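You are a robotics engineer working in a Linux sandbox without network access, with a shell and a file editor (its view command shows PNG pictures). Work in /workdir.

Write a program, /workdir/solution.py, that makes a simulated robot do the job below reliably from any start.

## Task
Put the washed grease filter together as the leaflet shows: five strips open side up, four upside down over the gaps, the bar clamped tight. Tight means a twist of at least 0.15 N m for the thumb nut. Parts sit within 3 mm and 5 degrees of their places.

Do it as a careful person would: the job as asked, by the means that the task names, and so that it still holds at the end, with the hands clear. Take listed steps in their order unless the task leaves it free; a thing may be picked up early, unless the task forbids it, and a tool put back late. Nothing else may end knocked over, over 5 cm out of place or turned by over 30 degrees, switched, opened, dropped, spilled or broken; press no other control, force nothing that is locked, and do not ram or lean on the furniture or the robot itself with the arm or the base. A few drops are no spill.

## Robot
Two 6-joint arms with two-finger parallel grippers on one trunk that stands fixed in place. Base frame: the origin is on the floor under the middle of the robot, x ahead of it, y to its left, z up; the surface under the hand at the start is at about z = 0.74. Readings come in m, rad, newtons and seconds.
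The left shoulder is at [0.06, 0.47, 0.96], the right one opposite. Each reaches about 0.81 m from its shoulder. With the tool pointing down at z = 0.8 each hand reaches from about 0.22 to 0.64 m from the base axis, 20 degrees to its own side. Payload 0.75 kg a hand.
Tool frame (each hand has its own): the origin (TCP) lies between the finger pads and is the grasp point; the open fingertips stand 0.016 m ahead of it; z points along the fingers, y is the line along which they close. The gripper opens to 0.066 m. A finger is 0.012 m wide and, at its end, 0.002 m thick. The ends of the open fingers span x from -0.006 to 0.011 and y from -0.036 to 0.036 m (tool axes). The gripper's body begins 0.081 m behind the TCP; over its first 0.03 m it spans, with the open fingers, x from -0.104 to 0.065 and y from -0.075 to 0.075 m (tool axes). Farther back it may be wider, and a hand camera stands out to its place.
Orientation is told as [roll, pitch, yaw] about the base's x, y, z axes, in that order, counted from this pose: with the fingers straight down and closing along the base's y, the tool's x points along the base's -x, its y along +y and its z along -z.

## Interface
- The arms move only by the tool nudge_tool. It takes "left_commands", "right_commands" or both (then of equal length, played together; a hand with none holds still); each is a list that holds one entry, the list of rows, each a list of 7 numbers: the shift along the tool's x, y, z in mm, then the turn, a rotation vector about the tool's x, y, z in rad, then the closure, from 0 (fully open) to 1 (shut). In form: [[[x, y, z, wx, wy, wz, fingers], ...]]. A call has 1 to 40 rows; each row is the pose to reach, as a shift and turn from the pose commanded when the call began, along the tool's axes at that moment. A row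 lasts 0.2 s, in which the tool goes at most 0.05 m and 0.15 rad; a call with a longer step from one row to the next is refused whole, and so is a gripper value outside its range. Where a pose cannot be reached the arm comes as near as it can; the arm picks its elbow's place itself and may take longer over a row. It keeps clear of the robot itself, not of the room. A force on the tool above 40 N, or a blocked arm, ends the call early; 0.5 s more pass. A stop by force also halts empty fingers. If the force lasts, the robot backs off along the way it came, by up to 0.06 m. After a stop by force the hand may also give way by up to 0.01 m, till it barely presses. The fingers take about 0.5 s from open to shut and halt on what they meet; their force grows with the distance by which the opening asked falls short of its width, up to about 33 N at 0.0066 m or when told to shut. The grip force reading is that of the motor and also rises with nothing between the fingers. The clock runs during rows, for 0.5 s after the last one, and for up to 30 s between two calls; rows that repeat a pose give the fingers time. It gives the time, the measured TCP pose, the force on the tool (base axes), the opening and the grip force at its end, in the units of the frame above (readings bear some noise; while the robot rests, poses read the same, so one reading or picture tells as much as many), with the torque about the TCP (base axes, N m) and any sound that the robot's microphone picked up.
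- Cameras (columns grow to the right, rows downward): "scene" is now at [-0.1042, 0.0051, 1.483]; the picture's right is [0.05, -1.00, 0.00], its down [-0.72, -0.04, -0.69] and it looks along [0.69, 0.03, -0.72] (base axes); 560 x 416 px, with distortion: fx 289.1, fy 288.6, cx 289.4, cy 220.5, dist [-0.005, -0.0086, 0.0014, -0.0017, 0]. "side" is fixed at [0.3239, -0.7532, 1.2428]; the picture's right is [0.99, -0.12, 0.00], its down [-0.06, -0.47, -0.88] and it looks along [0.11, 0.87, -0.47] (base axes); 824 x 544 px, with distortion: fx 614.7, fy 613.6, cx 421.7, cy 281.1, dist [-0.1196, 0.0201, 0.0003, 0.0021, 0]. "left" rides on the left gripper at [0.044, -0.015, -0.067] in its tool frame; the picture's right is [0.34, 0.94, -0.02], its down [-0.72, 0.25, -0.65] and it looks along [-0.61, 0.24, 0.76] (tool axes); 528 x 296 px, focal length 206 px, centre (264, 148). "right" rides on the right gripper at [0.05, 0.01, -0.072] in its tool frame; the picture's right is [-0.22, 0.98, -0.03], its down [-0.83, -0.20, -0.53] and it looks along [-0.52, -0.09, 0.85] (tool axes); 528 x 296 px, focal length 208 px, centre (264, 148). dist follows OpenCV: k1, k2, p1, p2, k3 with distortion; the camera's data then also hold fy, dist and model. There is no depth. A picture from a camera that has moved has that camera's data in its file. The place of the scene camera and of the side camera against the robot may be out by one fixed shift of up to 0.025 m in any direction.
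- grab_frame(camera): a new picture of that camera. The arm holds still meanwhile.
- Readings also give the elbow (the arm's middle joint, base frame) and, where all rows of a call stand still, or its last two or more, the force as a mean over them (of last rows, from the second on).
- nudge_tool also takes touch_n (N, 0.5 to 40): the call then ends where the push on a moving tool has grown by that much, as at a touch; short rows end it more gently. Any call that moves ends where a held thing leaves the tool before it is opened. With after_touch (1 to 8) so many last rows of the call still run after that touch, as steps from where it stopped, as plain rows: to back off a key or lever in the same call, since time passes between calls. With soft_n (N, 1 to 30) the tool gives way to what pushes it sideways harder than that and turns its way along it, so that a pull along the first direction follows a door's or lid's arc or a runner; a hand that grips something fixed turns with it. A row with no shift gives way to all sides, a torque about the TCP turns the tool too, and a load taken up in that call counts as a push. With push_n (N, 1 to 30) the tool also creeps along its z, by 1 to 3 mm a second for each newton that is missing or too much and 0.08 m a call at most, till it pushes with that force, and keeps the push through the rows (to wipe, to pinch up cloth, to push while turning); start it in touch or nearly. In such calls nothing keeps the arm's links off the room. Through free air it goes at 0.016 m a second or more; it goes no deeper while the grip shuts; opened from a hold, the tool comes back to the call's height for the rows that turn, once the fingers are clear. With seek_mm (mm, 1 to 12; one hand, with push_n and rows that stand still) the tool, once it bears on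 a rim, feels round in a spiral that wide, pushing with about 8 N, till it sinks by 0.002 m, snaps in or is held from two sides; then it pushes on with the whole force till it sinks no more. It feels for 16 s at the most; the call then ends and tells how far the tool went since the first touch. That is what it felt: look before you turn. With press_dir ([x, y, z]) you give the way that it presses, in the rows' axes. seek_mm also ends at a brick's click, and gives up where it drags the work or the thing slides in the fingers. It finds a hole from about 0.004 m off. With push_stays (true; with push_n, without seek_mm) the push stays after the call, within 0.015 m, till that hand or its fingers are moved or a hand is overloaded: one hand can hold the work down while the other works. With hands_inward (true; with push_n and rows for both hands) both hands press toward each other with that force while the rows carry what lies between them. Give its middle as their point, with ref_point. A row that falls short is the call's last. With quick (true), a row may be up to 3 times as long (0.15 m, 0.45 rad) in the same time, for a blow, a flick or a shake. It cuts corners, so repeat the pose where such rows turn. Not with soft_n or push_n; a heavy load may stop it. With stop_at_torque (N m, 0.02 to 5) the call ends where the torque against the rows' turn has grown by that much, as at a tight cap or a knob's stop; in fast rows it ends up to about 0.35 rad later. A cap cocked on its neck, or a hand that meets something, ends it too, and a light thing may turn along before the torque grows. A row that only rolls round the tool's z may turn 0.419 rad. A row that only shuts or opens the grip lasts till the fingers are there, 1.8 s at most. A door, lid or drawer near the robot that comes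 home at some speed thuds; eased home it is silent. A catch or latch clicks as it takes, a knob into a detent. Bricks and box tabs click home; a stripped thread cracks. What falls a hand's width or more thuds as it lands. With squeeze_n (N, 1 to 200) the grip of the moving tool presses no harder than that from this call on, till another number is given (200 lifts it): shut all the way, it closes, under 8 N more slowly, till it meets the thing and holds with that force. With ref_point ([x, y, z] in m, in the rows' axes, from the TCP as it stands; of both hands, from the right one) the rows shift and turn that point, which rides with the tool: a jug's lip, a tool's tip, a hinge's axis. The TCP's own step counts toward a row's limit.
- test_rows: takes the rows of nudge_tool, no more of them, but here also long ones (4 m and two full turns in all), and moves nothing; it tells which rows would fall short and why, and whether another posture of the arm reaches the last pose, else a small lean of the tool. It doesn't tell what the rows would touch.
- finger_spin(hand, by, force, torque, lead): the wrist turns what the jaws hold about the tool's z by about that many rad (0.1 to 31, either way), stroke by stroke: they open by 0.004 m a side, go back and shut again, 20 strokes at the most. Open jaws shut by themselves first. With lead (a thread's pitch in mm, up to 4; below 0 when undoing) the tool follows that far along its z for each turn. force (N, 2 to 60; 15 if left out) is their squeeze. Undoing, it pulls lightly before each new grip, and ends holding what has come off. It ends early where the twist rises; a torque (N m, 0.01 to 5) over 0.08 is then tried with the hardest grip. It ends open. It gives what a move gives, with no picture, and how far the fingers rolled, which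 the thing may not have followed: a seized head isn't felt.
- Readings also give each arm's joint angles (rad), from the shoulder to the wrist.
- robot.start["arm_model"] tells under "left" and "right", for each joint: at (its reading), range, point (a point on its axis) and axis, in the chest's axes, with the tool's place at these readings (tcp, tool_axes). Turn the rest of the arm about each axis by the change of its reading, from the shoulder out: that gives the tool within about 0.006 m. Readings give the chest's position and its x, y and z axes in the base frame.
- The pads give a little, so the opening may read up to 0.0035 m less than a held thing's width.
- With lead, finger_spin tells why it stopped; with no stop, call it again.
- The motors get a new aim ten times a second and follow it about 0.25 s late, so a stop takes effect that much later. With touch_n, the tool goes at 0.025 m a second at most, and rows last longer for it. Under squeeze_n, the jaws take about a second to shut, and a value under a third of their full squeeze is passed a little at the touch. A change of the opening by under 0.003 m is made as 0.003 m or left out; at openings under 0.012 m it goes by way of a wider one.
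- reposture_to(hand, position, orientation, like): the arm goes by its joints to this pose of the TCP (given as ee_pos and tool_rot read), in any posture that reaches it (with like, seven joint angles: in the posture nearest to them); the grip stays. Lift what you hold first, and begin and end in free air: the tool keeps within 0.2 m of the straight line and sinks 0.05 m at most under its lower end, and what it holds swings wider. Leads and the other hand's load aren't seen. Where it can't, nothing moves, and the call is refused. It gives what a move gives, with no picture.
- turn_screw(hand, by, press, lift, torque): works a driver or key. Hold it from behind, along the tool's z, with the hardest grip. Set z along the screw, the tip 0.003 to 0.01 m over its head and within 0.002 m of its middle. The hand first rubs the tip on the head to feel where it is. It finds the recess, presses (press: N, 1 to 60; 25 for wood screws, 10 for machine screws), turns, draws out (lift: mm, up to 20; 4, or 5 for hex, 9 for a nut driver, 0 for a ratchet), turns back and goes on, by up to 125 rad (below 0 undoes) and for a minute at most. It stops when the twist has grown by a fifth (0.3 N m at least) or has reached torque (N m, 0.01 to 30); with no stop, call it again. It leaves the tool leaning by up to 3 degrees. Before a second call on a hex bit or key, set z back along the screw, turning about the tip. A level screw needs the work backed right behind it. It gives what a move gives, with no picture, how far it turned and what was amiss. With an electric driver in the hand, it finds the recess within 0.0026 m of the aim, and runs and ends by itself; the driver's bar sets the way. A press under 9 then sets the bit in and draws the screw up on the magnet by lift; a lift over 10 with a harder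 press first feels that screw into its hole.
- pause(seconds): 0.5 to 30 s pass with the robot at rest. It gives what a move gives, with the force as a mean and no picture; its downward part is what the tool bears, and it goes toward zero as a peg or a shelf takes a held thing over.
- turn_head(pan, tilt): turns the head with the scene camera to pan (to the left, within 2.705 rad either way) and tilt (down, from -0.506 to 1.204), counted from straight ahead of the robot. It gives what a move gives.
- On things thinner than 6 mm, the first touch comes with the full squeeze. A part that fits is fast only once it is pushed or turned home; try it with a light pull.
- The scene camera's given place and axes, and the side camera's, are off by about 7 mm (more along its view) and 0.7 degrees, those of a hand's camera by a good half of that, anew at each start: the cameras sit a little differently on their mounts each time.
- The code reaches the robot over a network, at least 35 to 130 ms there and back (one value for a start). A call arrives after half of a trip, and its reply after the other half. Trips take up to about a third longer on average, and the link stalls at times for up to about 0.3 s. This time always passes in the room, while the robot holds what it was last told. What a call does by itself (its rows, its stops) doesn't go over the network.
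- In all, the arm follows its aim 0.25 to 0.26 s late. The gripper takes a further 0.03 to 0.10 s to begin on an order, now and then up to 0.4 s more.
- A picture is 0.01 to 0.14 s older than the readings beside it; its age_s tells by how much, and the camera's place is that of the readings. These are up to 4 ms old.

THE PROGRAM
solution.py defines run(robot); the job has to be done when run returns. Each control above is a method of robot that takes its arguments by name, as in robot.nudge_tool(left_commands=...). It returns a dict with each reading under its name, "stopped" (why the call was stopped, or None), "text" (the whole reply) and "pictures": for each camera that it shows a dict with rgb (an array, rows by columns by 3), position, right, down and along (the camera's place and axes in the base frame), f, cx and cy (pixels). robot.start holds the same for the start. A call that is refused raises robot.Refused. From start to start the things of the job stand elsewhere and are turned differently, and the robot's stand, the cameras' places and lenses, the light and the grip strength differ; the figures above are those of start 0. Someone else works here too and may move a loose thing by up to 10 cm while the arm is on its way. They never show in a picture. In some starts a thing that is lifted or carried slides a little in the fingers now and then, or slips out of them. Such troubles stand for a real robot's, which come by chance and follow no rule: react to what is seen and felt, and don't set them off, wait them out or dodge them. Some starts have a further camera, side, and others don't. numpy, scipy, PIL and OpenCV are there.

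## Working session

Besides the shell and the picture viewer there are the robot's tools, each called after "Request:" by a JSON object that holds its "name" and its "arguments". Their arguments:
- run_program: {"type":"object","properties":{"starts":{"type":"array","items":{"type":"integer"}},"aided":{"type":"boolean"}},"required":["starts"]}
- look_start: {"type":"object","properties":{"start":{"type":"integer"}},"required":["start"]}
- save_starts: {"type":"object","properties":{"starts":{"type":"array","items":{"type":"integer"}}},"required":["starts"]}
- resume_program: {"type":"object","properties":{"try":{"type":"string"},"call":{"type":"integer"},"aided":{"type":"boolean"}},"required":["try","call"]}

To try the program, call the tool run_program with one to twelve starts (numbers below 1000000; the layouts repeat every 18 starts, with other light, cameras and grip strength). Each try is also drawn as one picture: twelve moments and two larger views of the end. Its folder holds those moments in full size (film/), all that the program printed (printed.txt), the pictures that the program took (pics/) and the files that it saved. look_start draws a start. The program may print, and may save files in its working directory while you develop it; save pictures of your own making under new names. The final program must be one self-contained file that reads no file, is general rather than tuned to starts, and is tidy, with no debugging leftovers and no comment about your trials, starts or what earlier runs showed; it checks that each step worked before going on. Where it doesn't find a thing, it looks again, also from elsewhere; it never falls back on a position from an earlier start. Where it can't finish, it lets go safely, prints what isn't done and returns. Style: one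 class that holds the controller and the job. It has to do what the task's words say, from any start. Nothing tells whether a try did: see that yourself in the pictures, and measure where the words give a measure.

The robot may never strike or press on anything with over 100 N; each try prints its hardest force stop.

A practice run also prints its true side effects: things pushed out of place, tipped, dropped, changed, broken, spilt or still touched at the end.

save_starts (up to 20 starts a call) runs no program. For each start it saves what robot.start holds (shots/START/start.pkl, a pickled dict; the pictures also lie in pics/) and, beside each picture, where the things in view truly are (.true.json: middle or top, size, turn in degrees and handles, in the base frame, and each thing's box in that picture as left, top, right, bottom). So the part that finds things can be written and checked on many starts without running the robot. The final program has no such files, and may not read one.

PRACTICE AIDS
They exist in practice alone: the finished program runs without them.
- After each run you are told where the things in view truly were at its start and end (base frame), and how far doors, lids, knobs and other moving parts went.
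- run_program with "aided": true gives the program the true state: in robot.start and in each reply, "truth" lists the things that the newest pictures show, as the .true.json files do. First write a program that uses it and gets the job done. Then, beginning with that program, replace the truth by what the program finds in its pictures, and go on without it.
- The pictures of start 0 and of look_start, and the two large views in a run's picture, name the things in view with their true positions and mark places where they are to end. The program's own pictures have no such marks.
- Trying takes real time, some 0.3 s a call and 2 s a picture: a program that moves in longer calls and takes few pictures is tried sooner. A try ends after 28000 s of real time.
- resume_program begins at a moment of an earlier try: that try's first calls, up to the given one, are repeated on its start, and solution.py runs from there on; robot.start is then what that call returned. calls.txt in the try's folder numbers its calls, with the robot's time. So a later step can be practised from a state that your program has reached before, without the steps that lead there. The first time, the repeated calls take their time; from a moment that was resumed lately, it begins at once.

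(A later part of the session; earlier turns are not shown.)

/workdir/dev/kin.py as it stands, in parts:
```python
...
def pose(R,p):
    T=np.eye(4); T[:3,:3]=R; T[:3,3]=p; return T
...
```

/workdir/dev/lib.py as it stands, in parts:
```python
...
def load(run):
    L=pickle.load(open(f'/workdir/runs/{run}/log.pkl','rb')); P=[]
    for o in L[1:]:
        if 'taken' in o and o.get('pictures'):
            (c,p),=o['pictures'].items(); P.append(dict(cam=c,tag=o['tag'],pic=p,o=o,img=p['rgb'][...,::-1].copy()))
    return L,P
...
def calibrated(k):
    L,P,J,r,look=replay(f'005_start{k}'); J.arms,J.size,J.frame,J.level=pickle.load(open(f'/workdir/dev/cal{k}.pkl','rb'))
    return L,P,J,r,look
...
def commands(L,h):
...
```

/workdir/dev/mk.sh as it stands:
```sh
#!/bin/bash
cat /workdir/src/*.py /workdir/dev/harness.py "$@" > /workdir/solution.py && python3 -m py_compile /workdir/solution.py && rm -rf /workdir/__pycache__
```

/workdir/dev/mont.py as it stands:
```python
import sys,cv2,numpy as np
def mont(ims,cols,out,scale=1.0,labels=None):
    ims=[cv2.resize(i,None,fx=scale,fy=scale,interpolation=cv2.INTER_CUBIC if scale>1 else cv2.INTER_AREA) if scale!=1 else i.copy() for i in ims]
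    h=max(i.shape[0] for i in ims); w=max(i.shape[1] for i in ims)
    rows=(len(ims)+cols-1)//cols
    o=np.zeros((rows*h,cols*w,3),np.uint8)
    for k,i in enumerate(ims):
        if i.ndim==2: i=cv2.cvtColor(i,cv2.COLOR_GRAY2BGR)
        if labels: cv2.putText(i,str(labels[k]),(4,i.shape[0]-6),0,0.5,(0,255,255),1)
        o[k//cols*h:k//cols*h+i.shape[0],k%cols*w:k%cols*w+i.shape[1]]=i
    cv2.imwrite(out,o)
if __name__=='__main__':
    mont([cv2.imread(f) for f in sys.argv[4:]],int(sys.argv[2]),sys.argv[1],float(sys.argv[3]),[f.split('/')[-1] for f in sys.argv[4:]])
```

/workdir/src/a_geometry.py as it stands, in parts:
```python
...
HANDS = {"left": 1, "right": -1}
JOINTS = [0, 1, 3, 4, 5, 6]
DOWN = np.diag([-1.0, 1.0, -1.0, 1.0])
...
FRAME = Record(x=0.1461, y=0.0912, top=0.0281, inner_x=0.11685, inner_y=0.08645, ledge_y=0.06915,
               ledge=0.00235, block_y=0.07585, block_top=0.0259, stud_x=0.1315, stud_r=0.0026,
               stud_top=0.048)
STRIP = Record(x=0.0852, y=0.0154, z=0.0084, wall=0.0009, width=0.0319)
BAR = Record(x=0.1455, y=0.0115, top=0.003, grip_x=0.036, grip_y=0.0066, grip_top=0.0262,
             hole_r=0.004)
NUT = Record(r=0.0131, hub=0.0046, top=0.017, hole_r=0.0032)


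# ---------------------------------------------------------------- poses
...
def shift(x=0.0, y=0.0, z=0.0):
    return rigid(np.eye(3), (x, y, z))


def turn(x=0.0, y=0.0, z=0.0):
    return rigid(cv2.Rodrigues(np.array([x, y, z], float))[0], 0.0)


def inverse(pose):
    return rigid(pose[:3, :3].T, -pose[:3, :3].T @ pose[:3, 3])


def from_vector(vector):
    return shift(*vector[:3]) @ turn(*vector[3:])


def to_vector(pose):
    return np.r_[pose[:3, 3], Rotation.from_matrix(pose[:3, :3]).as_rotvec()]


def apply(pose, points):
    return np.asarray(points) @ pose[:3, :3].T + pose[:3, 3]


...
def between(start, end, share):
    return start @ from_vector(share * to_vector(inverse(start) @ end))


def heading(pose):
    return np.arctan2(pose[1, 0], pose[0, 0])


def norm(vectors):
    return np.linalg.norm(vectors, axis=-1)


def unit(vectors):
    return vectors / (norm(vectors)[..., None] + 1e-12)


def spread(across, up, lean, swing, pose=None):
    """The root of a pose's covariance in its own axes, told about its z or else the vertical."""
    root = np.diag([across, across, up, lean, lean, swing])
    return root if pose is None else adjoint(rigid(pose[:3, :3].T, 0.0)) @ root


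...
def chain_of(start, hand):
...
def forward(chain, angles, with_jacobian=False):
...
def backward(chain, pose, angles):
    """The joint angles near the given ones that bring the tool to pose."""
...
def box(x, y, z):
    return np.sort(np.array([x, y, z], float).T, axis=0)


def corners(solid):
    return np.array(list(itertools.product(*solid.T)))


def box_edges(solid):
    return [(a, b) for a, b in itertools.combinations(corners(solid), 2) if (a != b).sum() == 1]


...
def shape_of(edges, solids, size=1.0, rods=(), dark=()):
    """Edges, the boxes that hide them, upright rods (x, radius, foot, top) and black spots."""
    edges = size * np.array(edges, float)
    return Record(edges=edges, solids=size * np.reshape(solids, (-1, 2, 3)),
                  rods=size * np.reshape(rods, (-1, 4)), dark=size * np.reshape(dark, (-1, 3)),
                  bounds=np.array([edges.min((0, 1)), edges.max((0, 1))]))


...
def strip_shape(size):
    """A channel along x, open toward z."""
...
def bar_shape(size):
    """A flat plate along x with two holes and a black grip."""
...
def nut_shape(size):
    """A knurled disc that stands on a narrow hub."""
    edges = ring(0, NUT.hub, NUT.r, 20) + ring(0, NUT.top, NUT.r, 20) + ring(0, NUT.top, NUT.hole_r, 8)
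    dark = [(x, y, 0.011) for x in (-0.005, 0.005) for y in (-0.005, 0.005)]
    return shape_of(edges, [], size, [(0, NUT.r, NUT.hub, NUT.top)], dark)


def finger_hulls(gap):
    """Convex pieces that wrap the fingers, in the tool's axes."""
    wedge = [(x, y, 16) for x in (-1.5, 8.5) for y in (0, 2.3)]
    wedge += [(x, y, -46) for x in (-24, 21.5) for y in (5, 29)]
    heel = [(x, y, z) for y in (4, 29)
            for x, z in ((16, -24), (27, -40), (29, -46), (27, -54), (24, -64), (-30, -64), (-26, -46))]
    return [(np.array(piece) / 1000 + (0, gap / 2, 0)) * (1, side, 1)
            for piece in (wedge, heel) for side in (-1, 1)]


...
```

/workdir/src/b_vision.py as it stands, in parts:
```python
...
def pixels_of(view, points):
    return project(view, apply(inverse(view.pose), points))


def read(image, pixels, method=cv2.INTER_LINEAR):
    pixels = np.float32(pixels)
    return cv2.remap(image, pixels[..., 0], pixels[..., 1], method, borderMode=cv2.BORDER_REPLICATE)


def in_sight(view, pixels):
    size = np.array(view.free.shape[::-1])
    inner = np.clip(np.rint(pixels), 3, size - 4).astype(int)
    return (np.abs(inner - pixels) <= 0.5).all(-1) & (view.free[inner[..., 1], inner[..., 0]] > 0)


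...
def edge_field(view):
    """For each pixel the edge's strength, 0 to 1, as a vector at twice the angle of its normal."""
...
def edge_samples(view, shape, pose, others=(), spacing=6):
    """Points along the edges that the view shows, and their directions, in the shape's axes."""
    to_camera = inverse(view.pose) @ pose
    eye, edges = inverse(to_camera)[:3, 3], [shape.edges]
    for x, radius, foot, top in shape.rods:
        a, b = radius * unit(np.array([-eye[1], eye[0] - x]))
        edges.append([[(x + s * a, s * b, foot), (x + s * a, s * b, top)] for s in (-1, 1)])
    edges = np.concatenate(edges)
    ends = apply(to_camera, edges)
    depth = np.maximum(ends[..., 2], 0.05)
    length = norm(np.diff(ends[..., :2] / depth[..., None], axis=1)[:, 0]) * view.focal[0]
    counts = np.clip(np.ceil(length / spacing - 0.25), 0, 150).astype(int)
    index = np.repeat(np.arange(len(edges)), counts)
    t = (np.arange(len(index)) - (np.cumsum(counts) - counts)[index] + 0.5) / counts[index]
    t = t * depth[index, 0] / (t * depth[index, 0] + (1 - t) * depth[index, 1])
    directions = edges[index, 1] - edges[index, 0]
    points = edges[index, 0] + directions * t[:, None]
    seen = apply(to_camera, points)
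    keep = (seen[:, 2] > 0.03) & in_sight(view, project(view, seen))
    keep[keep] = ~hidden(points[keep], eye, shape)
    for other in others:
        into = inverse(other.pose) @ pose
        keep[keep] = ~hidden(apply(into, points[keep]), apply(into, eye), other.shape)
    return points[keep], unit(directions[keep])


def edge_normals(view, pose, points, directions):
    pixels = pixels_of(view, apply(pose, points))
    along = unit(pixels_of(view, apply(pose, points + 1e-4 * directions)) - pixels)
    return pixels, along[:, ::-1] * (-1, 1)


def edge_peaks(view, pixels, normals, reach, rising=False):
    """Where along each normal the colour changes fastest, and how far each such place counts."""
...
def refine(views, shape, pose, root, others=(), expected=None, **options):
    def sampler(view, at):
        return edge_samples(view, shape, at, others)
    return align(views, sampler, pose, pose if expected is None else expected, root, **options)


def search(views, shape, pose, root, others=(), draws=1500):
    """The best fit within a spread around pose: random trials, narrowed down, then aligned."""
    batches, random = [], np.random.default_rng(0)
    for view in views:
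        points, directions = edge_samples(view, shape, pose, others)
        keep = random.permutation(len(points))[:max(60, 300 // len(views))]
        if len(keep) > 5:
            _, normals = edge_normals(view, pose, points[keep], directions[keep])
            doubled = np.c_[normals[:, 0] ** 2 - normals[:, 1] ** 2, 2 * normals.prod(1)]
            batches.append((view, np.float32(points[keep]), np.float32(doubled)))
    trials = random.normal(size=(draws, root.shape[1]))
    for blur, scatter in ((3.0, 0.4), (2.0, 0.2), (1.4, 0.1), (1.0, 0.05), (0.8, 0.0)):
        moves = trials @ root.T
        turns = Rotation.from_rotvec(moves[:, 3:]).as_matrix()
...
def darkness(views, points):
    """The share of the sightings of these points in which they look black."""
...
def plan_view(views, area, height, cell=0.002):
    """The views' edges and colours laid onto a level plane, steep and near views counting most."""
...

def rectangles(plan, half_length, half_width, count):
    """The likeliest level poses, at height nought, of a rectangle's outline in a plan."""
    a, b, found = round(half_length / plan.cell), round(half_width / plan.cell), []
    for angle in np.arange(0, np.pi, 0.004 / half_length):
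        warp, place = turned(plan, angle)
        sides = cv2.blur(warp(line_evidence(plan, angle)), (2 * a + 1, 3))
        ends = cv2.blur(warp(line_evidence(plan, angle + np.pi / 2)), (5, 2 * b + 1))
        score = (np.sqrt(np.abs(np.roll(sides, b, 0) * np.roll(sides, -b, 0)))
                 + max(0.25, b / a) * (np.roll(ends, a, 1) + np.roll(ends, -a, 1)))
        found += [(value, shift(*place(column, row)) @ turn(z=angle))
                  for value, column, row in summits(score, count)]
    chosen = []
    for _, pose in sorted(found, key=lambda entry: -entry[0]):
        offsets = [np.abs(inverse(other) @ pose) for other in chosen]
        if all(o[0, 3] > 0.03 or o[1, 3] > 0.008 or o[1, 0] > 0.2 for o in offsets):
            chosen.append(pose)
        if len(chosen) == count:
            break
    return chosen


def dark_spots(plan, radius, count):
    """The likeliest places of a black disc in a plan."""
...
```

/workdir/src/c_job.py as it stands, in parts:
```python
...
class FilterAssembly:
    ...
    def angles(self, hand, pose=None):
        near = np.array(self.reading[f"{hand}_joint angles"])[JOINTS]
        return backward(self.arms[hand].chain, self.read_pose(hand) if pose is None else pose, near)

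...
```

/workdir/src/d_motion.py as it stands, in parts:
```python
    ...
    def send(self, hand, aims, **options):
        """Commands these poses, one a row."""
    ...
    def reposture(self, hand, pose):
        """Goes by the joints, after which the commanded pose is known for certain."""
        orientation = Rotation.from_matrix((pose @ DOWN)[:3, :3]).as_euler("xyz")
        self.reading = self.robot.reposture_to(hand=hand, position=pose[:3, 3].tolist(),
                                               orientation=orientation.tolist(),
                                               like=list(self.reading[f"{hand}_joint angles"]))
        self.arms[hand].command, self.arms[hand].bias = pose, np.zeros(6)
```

Request:
{"name": "run_program", "arguments": {"starts": [1], "aided": true}}

```text
start 1: the program ran to its end; ended at 183 s after 142 calls; force stops 0; side effects: none; picture: runs/008_start1/film.png
truly, at the start (base frame, m): filter frame middle [0.503, -0.008, 0.765], turned -103.0 degrees; baffle strip middle [0.528, 0.161, 0.75], turned 77.0 degrees; baffle strip middle [0.539, 0.21, 0.75], turned 77.0 degrees; baffle strip middle [0.528, 0.266, 0.75], turned 75.0 degrees; baffle strip middle [0.57, 0.305, 0.75], turned 74.0 degrees; baffle strip middle [0.475, 0.374, 0.75], turned 87.0 degrees; baffle strip middle [0.45, -0.174, 0.75], turned 77.0 degrees; baffle strip middle [0.437, -0.229, 0.75], turned -110.0 degrees; baffle strip middle [0.424, -0.285, 0.75], turned 77.0 degrees; baffle strip middle [0.385, -0.338, 0.75], turned 90.0 degrees; clamp bar middle [0.352, 0.026, 0.755], turned -107.0 degrees; thumb nut middle [0.382, 0.299, 0.75], turned -150.0 degrees; thumb nut middle [0.405, -0.403, 0.741], turned 11.0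 degrees; filter parts board middle [0.462, 0.002, 0.736], turned -103.0 degrees
truly, at the end (base frame, m): filter frame middle [0.503, -0.008, 0.765], turned -103.0 degrees; baffle strip middle [0.528, 0.161, 0.75], turned 77.0 degrees; baffle strip middle [0.539, 0.21, 0.75], turned 77.0 degrees; baffle strip middle [0.528, 0.266, 0.75], turned 75.0 degrees; baffle strip middle [0.57, 0.305, 0.75], turned 74.0 degrees; baffle strip middle [0.475, 0.374, 0.75], turned 87.0 degrees; baffle strip middle [0.45, -0.174, 0.75], turned 77.0 degrees; baffle strip middle [0.437, -0.229, 0.75], turned -110.0 degrees; baffle strip middle [0.424, -0.285, 0.75], turned 77.0 degrees; baffle strip middle [0.385, -0.338, 0.75], turned 90.0 degrees; clamp bar middle [0.352, 0.026, 0.755], turned -107.0 degrees; thumb nut middle [0.382, 0.299, 0.75], turned -150.0 degrees; thumb nut middle [0.405, -0.403, 0.741], turned 11.0 degrees; filter parts board middle [0.462, 0.002, 0.736], turned -103.0 degrees; leaflet middle [0.736, -0.055, 0.863], turned -104.0 degrees
[-0.7  1.5 -3.8] 1.7 0.8 1.7 1.1 1.3 1.6 2.4 down [ 0.2 -0.5 -0.5  0.4] [-1.3  0.1  0.1 -0.2] [-1  5 -5 -1  0  0]
[-2.  -0.4 -0.8] 2.1 1.3 1.3 1.9 1.9 1.6 0.9 down [-1.7 -0.1 -0.1  1. ] [-2.1  0.1 -1.1  0.3] [ 0  4 -4 -2 -1  3]
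[-0.2  0.3 -1.3] 1.1 1.3 0.8 1.4 0.9 1.0 1.6 down [-0.4 -0.  -0.   1.3] [-0.2 -0.4 -0.7  1.3] [ 2  1 -2  0 -3  0]
[ 0.1 -0.3 -1.4] 2.8 3.9 1.7 1.3 0.6 1.2 1.5 down [ 0.3 -0.1 -0.5 -0.1] [ 0.6 -0.8 -1.5  2.6] [ 2  2  4  1 -5  2]
[ 1.5  0.3 -2.6] 2.4 3.0 1.5 2.0 1.4 1.7 0.8 down [-0.3 -0.  -0.2  0.7] [-0.5 -0.  -0.2  1.2] [ 0  1 -1 -1 -2  0]
[-1.9 -0.1 -1.7] 1.4 0.5 1.6 0.2 2.8 1.5 1.5 down [-0.1 -0.  -0.   0.2] [-0.3  0.3 -0.1 -0.1] [ 0  2  2  0 -6  2]
[ 2.1  0.2 -1.2] 2.0 1.5 1.2 0.7 2.2 2.2 1.0 down [ 0.5 -0.4 -0.4 -1. ] [-0.3  0.4  0.4 -0. ] [ 2 -1  1 -3 -5  4]
[-0.7 -0.3 -1.8] 2.4 1.8 1.7 1.1 0.9 1.3 0.4 down [ 0.2 -0.1 -0.1 -0.4] [-0.2  0.3 -0.1  0.2] [ 0  2  4 -5 -8  3]
[-1.8 -1.  -0.3] 0.9 1.5 3.1 2.1 2.3 2.1 2.5 down [-0.9  0.6  0.9 -0.7] [-1.2  0.7  1.  -0.3] [ -1   7 -12   0   8  -3]
[-1.7  1.1 -2. ] 2.1 2.0 0.6 0.8 2.3 2.2 1.5 down [ 0.2 -0.7 -0.4 -0.5] [-0.5 -0.3 -1.3  0.1] [ 0  2 -3 -3  4  6]
[-0.2 -0.8 -1.3] 0.5 0.7 0.2 1.3 0.8 1.3 1.2 down [-0.7 -0.2  0.1  0.3] [-0.5 -0.4 -0.4  0.2] [-1  1  1 -2 -2  3]
[-1.2 -0.3 -2. ] 2.9 2.2 1.5 1.5 0.7 0.7 1.8 down [ 0.1 -0.5 -0.5  0.3] [ 0.4 -0.3  0.   0.1] [ 1  1  2 -3 -1  4]
[ 1.  -0.5 -0.1] 1.6 1.7 1.4 1.1 0.7 1.2 0.6 down [ 0.8 -0.5 -0.6  0. ] [ 0.2 -0.3 -0.3  1.3] [ 0  0 -3 -1  1  1]
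[-1.3  0.1 -1. ] 2.0 1.0 0.9 2.3 1.4 0.7 2.0 down [-0.2 -0.  -0.2  2.4] [ 0.6 -0.5 -0.4  3. ] [ 0  4 -3  1 -2  0]
calls 143 pics 0 real 102 cpu 1 robot 183
```

```bash
cd /workdir && export OMP_NUM_THREADS=1 && cat > dev/t6.py <<'EOF'
from lib import *
L=pickle.load(open('/workdir/runs/007_start0/log.pkl','rb'))
ch=chain_of(L[0],'left'); pc=None
I=lambda x:' '.join('%.1f'%v for v in x*1000)
eul=lambda T:Rotation.from_matrix((T@DOWN)[:3,:3]).as_euler('xyz')
for i,(o,C) in enumerate(commands(L,'left')):
    M=forward(ch,np.array(o['left_joint angles'])[JOINTS])
    if o['tag'] in('2/0','-2/3','8/3'): print(o['tag'],'c',I(C[:3,3]),'|',I(eul(C)),'| m-c',I((M-C)[:3,3]),'|',I(eul(M)-eul(C)))
EOF
python3 dev/t6.py
```

```text
2/0 c 417.1 136.0 918.0 | 44.1 -13.1 -10.0 | m-c -3.0 4.6 -8.4 | 15.9 16.4 -2.3
2/0 c 417.0 135.3 917.9 | 46.2 -13.8 -10.4 | m-c -2.8 5.3 -8.3 | 13.8 17.1 -1.9
2/0 c 416.8 134.7 917.8 | 48.2 -14.5 -10.9 | m-c -2.9 4.9 -8.1 | 11.1 17.0 -2.5
2/0 c 416.7 134.0 917.7 | 50.3 -15.3 -11.3 | m-c -2.0 4.2 -8.3 | 14.6 19.2 -2.4
2/0 c 416.5 133.3 917.7 | 52.4 -16.0 -11.7 | m-c -1.9 4.9 -8.3 | 16.0 20.6 -1.3
2/0 c 416.3 132.7 917.6 | 54.5 -16.7 -12.1 | m-c -1.4 5.2 -8.6 | 13.9 21.3 1.1
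2/0 c 416.2 132.0 917.5 | 56.6 -17.5 -12.5 | m-c -2.6 4.5 -8.6 | 11.9 21.9 -1.5
2/0 c 416.0 131.4 917.4 | 58.6 -18.3 -12.9 | m-c -2.6 4.4 -8.3 | 16.1 16.2 -1.4
2/0 c 415.9 130.7 917.3 | 60.7 -19.1 -13.3 | m-c -2.7 4.4 -7.9 | 14.7 14.8 -1.5
2/0 c 415.7 130.0 917.2 | 62.8 -19.8 -13.7 | m-c -2.5 5.1 -7.8 | 12.7 15.5 -1.1
2/0 c 415.5 129.4 917.1 | 64.8 -20.6 -14.1 | m-c -2.8 4.8 -9.1 | 12.0 17.6 -0.7
2/0 c 415.3 128.7 917.0 | 66.9 -21.4 -14.5 | m-c -3.3 3.6 -8.9 | 16.3 20.4 -3.5
-2/3 c 418.6 142.7 919.0 | 23.1 -6.4 -5.5 | m-c -3.7 -0.4 -16.9 | 29.5 25.0 1.1
-2/3 c 418.7 143.3 919.1 | 21.0 -5.8 -5.0 | m-c -4.7 -0.3 -17.5 | 32.3 25.2 -0.5
-2/3 c 418.9 144.0 919.1 | 18.9 -5.1 -4.5 | m-c -3.4 0.9 -17.0 | 27.4 21.6 1.6
-2/3 c 419.0 144.7 919.2 | 16.8 -4.5 -4.0 | m-c -3.5 0.2 -17.1 | 29.5 21.1 -0.9
-2/3 c 419.1 145.3 919.3 | 14.7 -3.9 -3.6 | m-c -3.1 0.1 -16.8 | 23.0 27.2 1.6
-2/3 c 419.3 146.0 919.4 | 12.6 -3.4 -3.1 | m-c -3.2 -0.6 -16.9 | 25.1 26.6 1.1
-2/3 c 419.4 146.7 919.5 | 10.5 -2.8 -2.6 | m-c -3.6 0.3 -17.7 | 28.5 27.6 0.6
-2/3 c 419.5 147.3 919.6 | 8.4 -2.2 -2.1 | m-c -3.8 1.0 -16.8 | 29.9 26.3 0.1
-2/3 c 419.6 148.0 919.7 | 6.3 -1.6 -1.5 | m-c -4.3 1.2 -17.0 | 25.8 23.3 0.2
-2/3 c 419.8 148.7 919.8 | 4.2 -1.1 -1.0 | m-c -4.1 0.8 -17.0 | 27.9 22.8 -0.3
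-2/3 c 419.9 149.3 919.9 | 2.1 -0.5 -0.5 | m-c -4.2 0.2 -17.1 | 30.0 22.3 -0.8
-2/3 c 420.0 150.0 920.0 | -0.0 -0.0 0.0 | m-c -3.5 0.4 -17.2 | 24.1 29.0 1.8
8/3 c 421.7 160.7 921.5 | -33.8 7.5 9.0 | m-c -2.7 4.9 -6.9 | 13.4 19.5 1.8
8/3 c 421.3 158.0 921.1 | -25.3 5.8 6.6 | m-c -3.1 5.0 -7.9 | 9.9 21.1 2.1
8/3 c 420.9 155.3 920.8 | -16.9 4.0 4.3 | m-c -2.7 4.3 -7.9 | 15.1 18.2 1.3
8/3 c 420.5 152.7 920.4 | -8.4 2.1 2.1 | m-c -2.3 4.6 -7.3 | 11.6 21.2 4.6
8/3 c 420.0 150.0 920.0 | -0.0 -0.0 0.0 | m-c -2.5 3.4 -7.6 | 15.2 19.4 -1.5
8/3 c 419.5 147.3 919.6 | 8.4 -2.2 -2.1 | m-c -3.2 3.7 -7.8 | 13.4 15.7 -0.8
8/3 c 419.0 144.7 919.2 | 16.8 -4.5 -4.0 | m-c -3.0 4.7 -8.6 | 13.4 19.9 1.0
8/3 c 418.5 142.0 918.9 | 25.2 -7.0 -6.0 | m-c -2.9 4.3 -8.5 | 10.6 22.5 -0.0
8/3 c 417.9 139.3 918.5 | 33.6 -9.6 -7.8 | m-c -3.7 4.7 -9.1 | 16.4 19.9 -0.7
8/3 c 417.3 136.7 918.1 | 42.0 -12.4 -9.6 | m-c -3.2 3.6 -9.4 | 13.0 23.3 -1.4
```

```bash
cd /workdir && export OMP_NUM_THREADS=1 && cat > dev/t6.py <<'EOF'
from lib import *
L=pickle.load(open('/workdir/runs/008_start1/log.pkl','rb'))
ch=chain_of(L[0],'left'); G=[]
eul=lambda T:Rotation.from_matrix((T@DOWN)[:3,:3]).as_euler('xyz')
for o,C in commands(L,'left'):
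    q=np.array(o['left_joint angles'])[JOINTS]; M=forward(ch,q); c=backward(ch,C,q)
    if o['tag']=='go': G.append([])
    if o['tag']=='settle':
        row=np.array(o['kw']['left_commands'][0][-1][:6])/np.repeat([1000,1],3)
        G[-1].append(np.r_[C[:3,3],eul(C),c,row,(M-C)[:3,3],eul(M)-eul(C),q-c,to_vector(inverse(C)@M)])
G=np.array(G)*1000; X=G[...,:18].reshape(-1,18); Y3=G[...,18:]-G[...,18:].mean(1,keepdims=True); Y=Y3.reshape(-1,18)
print(Y.std(0)); print('autocorr',(Y3[:,1:]*Y3[:,:-1]).mean((0,1))/Y.var(0))
for j in range(18):
    per=1/np.linspace(1/40,1/0.4,60000); a=np.abs(np.exp(2j*np.pi*X[:,j]/per[:,None])@Y[:,j])/len(Y)/Y[:,j].std()*1.414
    print(j,'%.3f %.2f'%(per[a.argmax()],a.max()),end=' | ')
print(); print(np.corrcoef(Y[:,6:12].T))
for g in G[[0,3,8]]: print(np.c_[g[:,6:12]-g[0,6:12],g[:,24:30]].round(0))
EOF
python3 dev/t6.py
```

```text
[0.78 0.75 0.92 2.25 2.1  2.83 1.65 2.29 4.51 2.75 3.97 4.07 0.84 0.77 0.86 2.31 2.1  2.77]
autocorr [ 0.26  0.35 -0.06 -0.21 -0.3   0.08  0.65  0.22  0.35 -0.17  0.15 -0.13  0.25  0.26 -0.03 -0.22 -0.3   0.08]
0 0.482 0.39 | 1 0.805 0.38 | 2 0.422 0.28 | 3 1.635 0.24 | 4 1.804 0.39 | 5 0.489 0.48 | 6 1.010 0.38 | 7 0.754 0.44 | 8 1.092 0.41 | 9 0.600 0.43 | 10 0.775 0.43 | 11 1.370 0.44 | 12 3.611 0.36 | 13 3.043 0.40 | 14 0.417 0.31 | 15 0.741 0.30 | 16 1.170 0.29 | 17 0.427 0.29 | 
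[[ 1.   -0.23  0.13 -0.37 -0.07  0.37]
 [-0.23  1.   -0.67 -0.01  0.46  0.06]
 [ 0.13 -0.67  1.   -0.   -0.83  0.08]
 [-0.37 -0.01 -0.    1.    0.05 -0.81]
 [-0.07  0.46 -0.83  0.05  1.   -0.09]
 [ 0.37  0.06  0.08 -0.81 -0.09  1.  ]]
[[  0.   0.   0.   0.   0.   0.  -4.   6.  12.   0. -10.  -7.]
 [ -0.  -1. -10.  -3.  14.   0.  -3.   7.   9.   1.  -7.  -5.]
 [ -1.  -2.  -8.  -4.  11.  -0.  -3.  12.  -6.  -5.   6.   2.]
 [ -1.  -4.  -1.  -1.   5.  -3.  -3.  10.  -3.  -5.   5.  -2.]
 [ -1.  -4.   0.   1.   4.  -3.  -4.  10.  -3.  -5.   7.  -6.]
 [ -1.  -4.   3.   2.   1.  -3.  -7.  14.  -9.  -0.   8. -12.]
 [  0.  -6.   7.   0.  -2.   1.  -8.   9.  -2.  -4.   3.  -5.]]
[[  0.   0.   0.   0.   0.   0.  -5.  14.  -9.   1.   4.  -1.]
 [  3. -10.  11.   3.  -5.  -5.  -3.  14.   3.   3.   2.  -4.]
 [  3.  -9.   5.   1.  -4.  -3.  -3.   4.   9.   3.  -3.  -7.]
 [  2.  -4.   0.   0.  -1.  -1.  -3.   6.   9.   4.  -4.  -4.]
 [  2.  -2.  -3.  -1.   1.  -2.  -2.   3.  10.   2.  -5.  -3.]
 [  1.  -0.  -6.   1.   4.  -2.  -2.   6.   9.   5.  -2.  -6.]
 [  1.   1.  -6.  -1.   3.  -0.  -2.   9.   9.   5.   0.  -5.]]
[[  0.   0.   0.   0.   0.   0.  -6.   9.  -3.  -1.   7.  -9.]
 [  2.  -4.  11.  -6. -11.   6.  -9.  10.   1.  -0.  -1. -15.]
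 [  3.  -4.   9.  -7.  -8.   9.  -8.  10.   4.  -6.  -0.  -5.]
 [  4.  -4.   7.  -5.  -7.   7.  -7.   6.   5.  -2.   6.  -7.]
 [  3.  -2.   5.  -4.  -8.   5.  -5.  11.  -8.  -6.   7.  -5.]
 [  3.  -3.   8.  -4.  -9.   5.  -4.  12. -13.  -5.  15.  -7.]
 [  2.  -5.  14.  -3. -14.   4.  -3.  14. -14.  -1.  13. -12.]]
```

```bash
cd /workdir && export OMP_NUM_THREADS=1 && cat > dev/e1.py <<'EOF'
def main(r):
    J=r.job=FilterAssembly(r); h='left'; a=J.arms[h]
    J.reposture('right',shift(0.3,-0.45,1.05)@DOWN); T=shift(0.42,0.15,0.86)@DOWN; J.reposture(h,T)
    Q=lambda:np.rint(np.array(J.reading['left_joint angles'])[JOINTS]*1000).astype(int)
    def show(n,R):
        print(n); R=np.array(R)
        for j in range(6): print('  ',*(R[:,j]-R[0,j]))
    for name,v in (('x',[-.0003,0,0,0,0,0]),('yaw',[0,0,0,0,0,.001]),('pitch',[0,0,0,0,.001,0])):
        v=np.array(v); J.send(h,[a.command@from_vector(v*k) for k in (25,50,75)]); R=[]
        for i in range(28): J.send(h,[a.command@from_vector(v)]); R.append(Q())
        show(name,R)
    q=J.angles(h,a.command); A=forward(a.chain,q-np.array([.02,.05,.03,.02,.02,.03])); B=a.command; R=[]
    for i in range(12): J.send(h,[A,A,between(A,B,.5),B]); R.append(Q())
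    show('same',R)
EOF
dev/mk.sh dev/e1.py
```

```text
(no output)
```

Request:
{"name": "run_program", "arguments": {"starts": [0], "aided": true}}

```text
start 0: the program ran to its end; ended at 93 s after 101 calls; force stops 0; side effects: none; picture: runs/009_start0/film.png
truly, at the start (base frame, m): filter frame middle [0.458, 0.046, 0.774], turned -82.0 degrees; baffle strip middle [0.463, 0.223, 0.76], turned -84.0 degrees; baffle strip middle [0.455, 0.276, 0.76], turned 96.0 degrees; baffle strip middle [0.466, 0.328, 0.76], turned 89.0 degrees; baffle strip middle [0.549, 0.415, 0.76], turned -161.0 degrees; baffle strip middle [0.473, 0.478, 0.757], turned -27.0 degrees; baffle strip middle [0.452, -0.143, 0.76], turned 91.0 degrees; baffle strip middle [0.451, -0.199, 0.76], turned 93.0 degrees; baffle strip middle [0.453, -0.247, 0.76], turned 91.0 degrees; baffle strip middle [0.463, -0.304, 0.76], turned 100.0 degrees; clamp bar middle [0.34, 0.198, 0.764], turned 80.0 degrees; thumb nut middle [0.305, 0.308, 0.76], turned 159.0 degrees; thumb nut middle [0.289, -0.217, 0.76], turned 142.0 degrees; filter parts board middle [0.43, 0.05, 0.746], turned -91.0 degrees; leaflet middle [0.741, 0.104, 0.873], turned -82.0 degrees
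truly, at the end (base frame, m): filter frame middle [0.458, 0.046, 0.774], turned -82.0 degrees; baffle strip middle [0.463, 0.223, 0.76], turned -84.0 degrees; baffle strip middle [0.455, 0.276, 0.76], turned 96.0 degrees; baffle strip middle [0.466, 0.328, 0.76], turned 89.0 degrees; baffle strip middle [0.549, 0.415, 0.76], turned -161.0 degrees; baffle strip middle [0.473, 0.478, 0.757], turned -27.0 degrees; baffle strip middle [0.452, -0.143, 0.76], turned 91.0 degrees; baffle strip middle [0.451, -0.199, 0.76], turned 93.0 degrees; baffle strip middle [0.453, -0.247, 0.76], turned 91.0 degrees; baffle strip middle [0.463, -0.304, 0.76], turned 100.0 degrees; clamp bar middle [0.34, 0.198, 0.764], turned 80.0 degrees; thumb nut middle [0.305, 0.308, 0.76], turned 159.0 degrees; thumb nut middle [0.289, -0.217, 0.76], turned 142.0 degrees; filter parts board middle [0.43, 0.05, 0.746], turned -91.0 degrees; leaflet middle [0.741, 0.104, 0.873], turned -82.0 degrees
x
   0 0 0 0 0 0 0 0 -2 -2 -2 -2 -3 -3 -3 -3 -5 -5 -5 -5 -5 -5 -5 -7 -9 -9 -9 -9
   0 2 2 2 7 7 7 7 9 9 9 9 10 10 12 12 14 16 16 16 16 17 17 19 21 21 23 23
   0 -2 -2 -2 -7 -7 -7 -7 -14 -14 -14 -14 -16 -16 -18 -18 -25 -25 -25 -25 -25 -30 -30 -30 -32 -35 -37 -37
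   0 0 0 0 0 0 0 0 0 0 0 0 0 0 0 0 0 0 0 0 0 0 0 0 0 0 0 0
   0 2 2 2 2 2 2 2 6 6 6 6 7 7 7 7 11 11 11 11 11 13 13 13 13 14 16 16
   0 0 0 0 0 0 0 0 -2 -2 -2 -2 -3 -3 -3 -3 -5 -5 -5 -5 -5 -5 -5 -7 -9 -9 -9 -9
yaw
   0 0 0 0 0 0 0 0 0 0 0 0 0 0 0 0 0 0 0 0 0 0 0 0 0 0 0 0
   0 0 0 0 0 0 0 0 0 0 0 0 0 0 0 0 0 0 0 0 0 0 0 0 0 0 0 0
   0 0 0 0 0 0 0 0 0 0 0 0 0 0 0 0 0 0 0 0 0 0 0 0 0 0 0 0
   0 0 0 0 0 0 0 0 0 0 0 0 0 0 0 0 0 -3 -3 -3 -3 -3 -3 -3 -3 -3 -3 -3
   0 0 0 0 0 0 0 0 0 0 0 -1 -3 -3 -3 -3 -3 2 2 2 2 2 2 2 0 0 0 0
   0 0 0 0 -7 -7 -7 -7 -7 -7 -7 -14 -14 -14 -14 -14 -14 -17 -17 -17 -17 -22 -22 -22 -22 -22 -22 -22
pitch
   0 0 0 0 0 0 -1 -1 -1 -1 -1 -1 -1 -1 -3 -3 -3 -3 -3 -3 -5 -5 -5 -5 -5 -5 -5 -7
   0 0 0 4 4 4 9 9 9 9 9 9 9 9 14 14 14 14 14 14 14 16 16 16 16 16 19 19
   0 0 0 -2 -2 -2 -14 -14 -14 -14 -14 -14 -14 -14 -27 -27 -27 -27 -27 -27 -27 -27 -27 -27 -27 -27 -32 -33
   0 0 0 0 0 0 4 4 4 4 4 4 4 4 7 7 7 7 7 7 13 13 13 13 13 13 16 16
   0 0 0 0 0 0 10 10 10 10 10 10 12 12 26 24 24 24 24 24 26 27 27 27 27 27 36 38
   0 0 0 0 0 0 -2 -2 -2 -2 -2 -2 -2 -2 -4 -4 -4 -4 -4 -4 -5 -5 -5 -5 -5 -5 -5 -7
same
   0 2 2 2 0 0 0 -1 4 0 0 2
   0 0 0 -4 0 3 3 -2 -4 0 0 -4
   0 1 5 7 3 -6 -6 5 8 7 -2 5
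   0 -4 -2 -7 -4 -4 -4 0 -5 -4 -4 -5
   0 0 0 0 0 1 3 -4 -2 -2 3 0
   0 2 4 -3 -2 0 -2 -5 2 0 -2 0
calls 102 pics 0 real 53 cpu 0 robot 93
```

```bash
cd /workdir && export OMP_NUM_THREADS=1
python3 - <<'EOF'
s=open('src/b_vision.py').read()
s=s.replace('''"""Points along the edges that the view shows, and their directions, in the shape's axes."""''','''"""Points on the edges that the view shows, in the shape's axes, their directions and edges."""''')
s=s.replace("return points[keep], unit(directions[keep])","return points[keep], unit(directions[keep]), index[keep]")
s=s.replace("return edge_samples(view, shape, at, others)","return edge_samples(view, shape, at, others)[:2]")
s=s.replace("        points, directions = edge_samples(view, shape, pose, others)\n","        points, directions, _ = edge_samples(view, shape, pose, others)\n")
s=s.replace('''def search(views''','''def support(views, shape, pose, others=()):
    """How well the pictures bear out a pose, 0 to 1. A short edge that is missing counts too."""
    totals, counts = np.zeros((2, len(shape.edges) + 2 * len(shape.rods)))
    for view in views:
        points, directions, index = edge_samples(view, shape, pose, others, 4)
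        if len(points):
            pixels, normals = edge_normals(view, pose, points, directions)
            offsets, strengths = edge_peaks(view, pixels, normals, 2)
            votes = (strengths * np.exp(-0.5 * offsets ** 2)).sum(1).clip(max=1)
            doubled = np.c_[normals[:, 0] ** 2 - normals[:, 1] ** 2, 2 * normals.prod(1)]
            agreement = (unit(read(edge_field(view), pixels[None])[0]) * doubled).sum(1)
            np.add.at(totals, index, np.sqrt(votes) * agreement.clip(min=0))
            np.add.at(counts, index, 1)
    if counts.sum() < 12:
        return 0.0
    return np.exp(np.average(np.log((totals + 0.5) / (counts + 1)), weights=counts / (counts + 12)))


def best_views(views, shape, pose, count):
    """The views that show most of a shape, from near and from above."""
    def worth(view):
        way = view.pose[:3, 3] - pose[:3, 3]
        seen = in_sight(view, pixels_of(view, apply(pose, corners(shape.bounds))))
        return seen.mean() * way[2] / norm(way) ** 2
    return [view for view in sorted(views, key=worth, reverse=True)[:count] if worth(view) > 0]


def search(views''')
s=s.replace("def rectangles(plan, half_length, half_width, count):","def rectangles(plan, half_length, half_width, count, headings=(0, np.pi)):")
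s=s.replace("for angle in np.arange(0, np.pi, 0.004 / half_length):","for angle in np.arange(*headings, 0.004 / half_length):")
open('src/b_vision.py','w').write(s)
s=open('src/a_geometry.py').read()
s=s.replace("NUT = Record(r=0.0131, hub=0.0046, top=0.017, hole_r=0.0032)\n","NUT = Record(r=0.0131, hub=0.0046, top=0.017, hole_r=0.0032)\nBOARD = Record(x=0.408, y=0.155, z=0.012)\n")
s=s.replace('''def finger_hulls''','''def board_shape(size):
    solid = box((-BOARD.x, BOARD.x), (-BOARD.y, BOARD.y), (-BOARD.z, 0))
    return shape_of([(a, b) for a, b in box_edges(solid) if a[2] == 0], [solid], size)


def finger_hulls''')
open('src/a_geometry.py','w').write(s)
EOF
cat > dev/t5.py <<'EOF'
from lib import *
for k in map(int,sys.argv[1:]):
    L,P,J,r,look=calibrated(k); V=[]; s=J.size; t0=time.time()
    for h in HANDS:
        V+=[look(p) for p in P if p['cam']==h and p['tag']=='survey']+[look(p) for p in P if p['cam']==h and p['tag']=='filter frame'][::3]
    plan=plan_view(V,((0.12,0.78),(-0.6,0.75)),J.level+0.014)
    def report(F,name,tol=0.012):
        F.sort(key=lambda f:-f.q); T=[t for t in L[0]['truth'] if t['name']==name]; seen=set(); o=[]; g=[]
        for f in F:
            m=[j for j,t in enumerate(T) if norm(f.pose[:2,3]-t['centre'][:2])<tol]
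            if m and m[0] in seen: continue
            if m: seen.add(m[0]); g.append('%.2f/%.2f%s'%(f.q,f.other,'' if (f.pose[2,2]>0)==(T[m[0]]['tilt']<90) else '!!'))
            else: o.append('%.2f/%.2f'%(f.q,f.other))
        print(k,name,len(seen),len(T),*g,'false',*o[:4])
    C=rectangles(plan,STRIP.x*s,STRIP.y*s,70); sh=strip_shape(s); F=[]
    for i,c in enumerate(C):
        c=shift(z=J.level+STRIP.z*s)@c
        if (np.abs((inverse(J.frame.pose)@c)[:2,3])<[FRAME.x*s,FRAME.y*s]).all(): continue
        vs=best_views(V,sh,c,4)
        fs=[search(vs,sh,c@turn(x=a),np.diag([.012,.005,.005,.05,.05,.03]),[J.frame],500) for a in (0,np.pi)]
        for f in fs: f.q=support(vs,sh,f.pose,[J.frame])
        f=max(fs,key=lambda f:f.q); f.other=min(g.q for g in fs); F.append(f)
    report(F,'baffle strip')
    for name,sh,C,root in (('clamp bar',bar_shape(s),rectangles(plan_view(V,((0.12,0.78),(-0.6,0.75)),J.level+0.003),BAR.x*s,BAR.y*s,15),np.diag([.015,.005,.004,.02,.02,.02])),('thumb nut',nut_shape(s),dark_spots(plan,NUT.r*s,25),spread(.004,.005,.2,.001))):
        F=[]
        for c in C:
            c=shift(z=J.level)@c; vs=best_views(V,sh,c,4); f=search(vs,sh,c,root,[J.frame],500); f.q=support(vs,sh,f.pose,[J.frame]); f.other=darkness(vs,apply(f.pose,sh.dark)); F.append(f)
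        report(F,name)
    t1=time.time(); plan=plan_view(V,((0.1,0.8),(-0.6,0.75)),J.level,0.003); a=heading(J.frame.pose); F=[]
    for size in (.94,.96,.98,1,1.02,1.04,1.06):
        sh=board_shape(size)
        for c in rectangles(plan,BOARD.x*size,BOARD.y*size,1,(a-.4,a+.4)):
            f=refine(V,sh,shift(z=J.level)@c,spread(.004,.0005,.001,.01)); f.q=f.score; f.other=size; F.append(f)
    report(F,'filter parts board',0.015); print(L[0]['truth'][13]['size'][0]/.816,np.array([f.q for f in F]),'%.1f'%(time.time()-t1))
EOF
(python3 dev/t5.py 0 1 2 > v/o1.txt 2>&1 & python3 dev/t5.py 3 10 13 > v/o2.txt 2>&1; wait); cat v/o1.txt v/o2.txt
```

```text
0 baffle strip 9 9 0.82/0.70 0.81/0.59 0.80/0.54 0.79/0.54 0.78/0.69 0.76/0.38 0.75/0.64 0.74/0.68 0.72/0.64 false 0.73/0.44 0.67/0.58 0.63/0.47 0.62/0.59
0 clamp bar 1 1 0.81/1.00 false 0.38/0.25 0.37/0.00 0.36/0.00 0.36/0.00
0 thumb nut 2 2 0.72/1.00 0.72/1.00 false 0.46/0.88 0.43/0.75 0.42/0.81 0.40/0.81
0 filter parts board 1 1 0.68/1.02 false 0.50/0.96 0.49/0.94 0.48/1.06 0.42/1.04
0.9975490196078431 [0.68 0.63 0.58 0.5  0.49 0.48 0.42] 3.1
1 baffle strip 9 9 0.82/0.68 0.81/0.72 0.81/0.44 0.80/0.65 0.78/0.62 0.76/0.67 0.76/0.45 0.76/0.48 0.75/0.67 false 0.69/0.68 0.63/0.49 0.61/0.49 0.57/0.45
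1 clamp bar 1 1 0.81/1.00 false 0.44/0.57 0.43/0.67 0.37/0.00 0.36/0.44
1 thumb nut 2 2 0.64/1.00 0.59/1.00 false 0.51/0.94 0.46/0.94 0.40/1.00 0.39/1.00
1 filter parts board 1 1 0.57/0.96 false 0.51/1.04 0.47/1.00 0.46/1.02 0.43/1.06
0.9705882352941178 [0.57 0.51 0.51 0.47 0.47 0.46 0.43] 3.2
2 baffle strip 9 9 0.85/0.76 0.82/0.69 0.81/0.71 0.81/0.73 0.80/0.67 0.79/0.63 0.77/0.66!! 0.75/0.55 0.65/0.59 false 0.60/0.56 0.60/0.47 0.57/0.55 0.56/0.44
2 clamp bar 1 1 0.75/1.00 false 0.42/0.60 0.37/0.00 0.36/0.56 0.35/0.00
2 thumb nut 2 2 0.76/1.00 0.64/1.00 false 0.55/0.94 0.55/1.00 0.48/0.94 0.40/0.88
2 filter parts board 1 1 0.52/0.98 false 0.60/1.02 0.50/1.06 0.50/1.04 0.42/0.94
0.9779411764705883 [0.6  0.52 0.5  0.5  0.49 0.44 0.42] 2.9
3 baffle strip 9 9 0.85/0.73 0.84/0.69 0.82/0.58 0.81/0.72 0.81/0.60 0.79/0.60 0.79/0.68 0.78/0.54 0.78/0.69 false 0.57/0.44 0.56/0.41 0.56/0.45 0.54/0.53
3 clamp bar 1 1 0.79/0.67 false 0.42/0.75 0.37/0.60 0.31/0.00 0.30/0.78
3 thumb nut 2 2 0.76/1.00 0.67/1.00 false 0.59/0.94 0.57/0.94 0.54/1.00 0.51/0.94
3 filter parts board 1 1 0.70/0.96 false 0.51/1.00 0.42/1.06 0.41/1.04 0.37/1.02
0.965686274509804 [0.7  0.68 0.51 0.43 0.42 0.41 0.37] 3.1
10 baffle strip 8 9 0.88/0.66 0.84/0.68 0.82/0.66 0.81/0.67 0.80/0.64 0.78/0.70 0.74/0.70 0.72/0.59 false 0.62/0.44 0.61/0.39 0.59/0.43 0.57/0.52
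10 clamp bar 1 1 0.78/1.00 false 0.46/0.00 0.45/0.86 0.43/0.78 0.40/0.00
10 thumb nut 1 2 0.65/1.00 false 0.54/0.94 0.52/1.00 0.48/1.00 0.48/1.00
10 filter parts board 1 1 0.62/0.96 false 0.58/1.04 0.56/1.06 0.55/1.02 0.43/1.00
0.9705882352941178 [0.62 0.58 0.58 0.56 0.56 0.55 0.43] 3.1
13 baffle strip 9 9 0.88/0.67 0.85/0.73 0.84/0.77 0.84/0.49 0.83/0.65 0.82/0.67 0.81/0.64 0.80/0.67 0.75/0.58 false 0.64/0.55 0.61/0.52 0.58/0.51 0.57/0.29
13 clamp bar 1 1 0.79/1.00 false 0.46/1.00 0.42/0.43 0.38/0.33 0.33/0.00
13 thumb nut 2 2 0.79/1.00 0.78/1.00 false 0.54/0.81 0.53/0.88 0.49/0.87 0.45/0.88
13 filter parts board 1 1 0.68/1.02 false 0.49/1.04 0.46/0.96 0.43/0.94 0.40/1.06
0.9901960784313727 [0.68 0.58 0.51 0.49 0.46 0.43 0.4 ] 2.9
```

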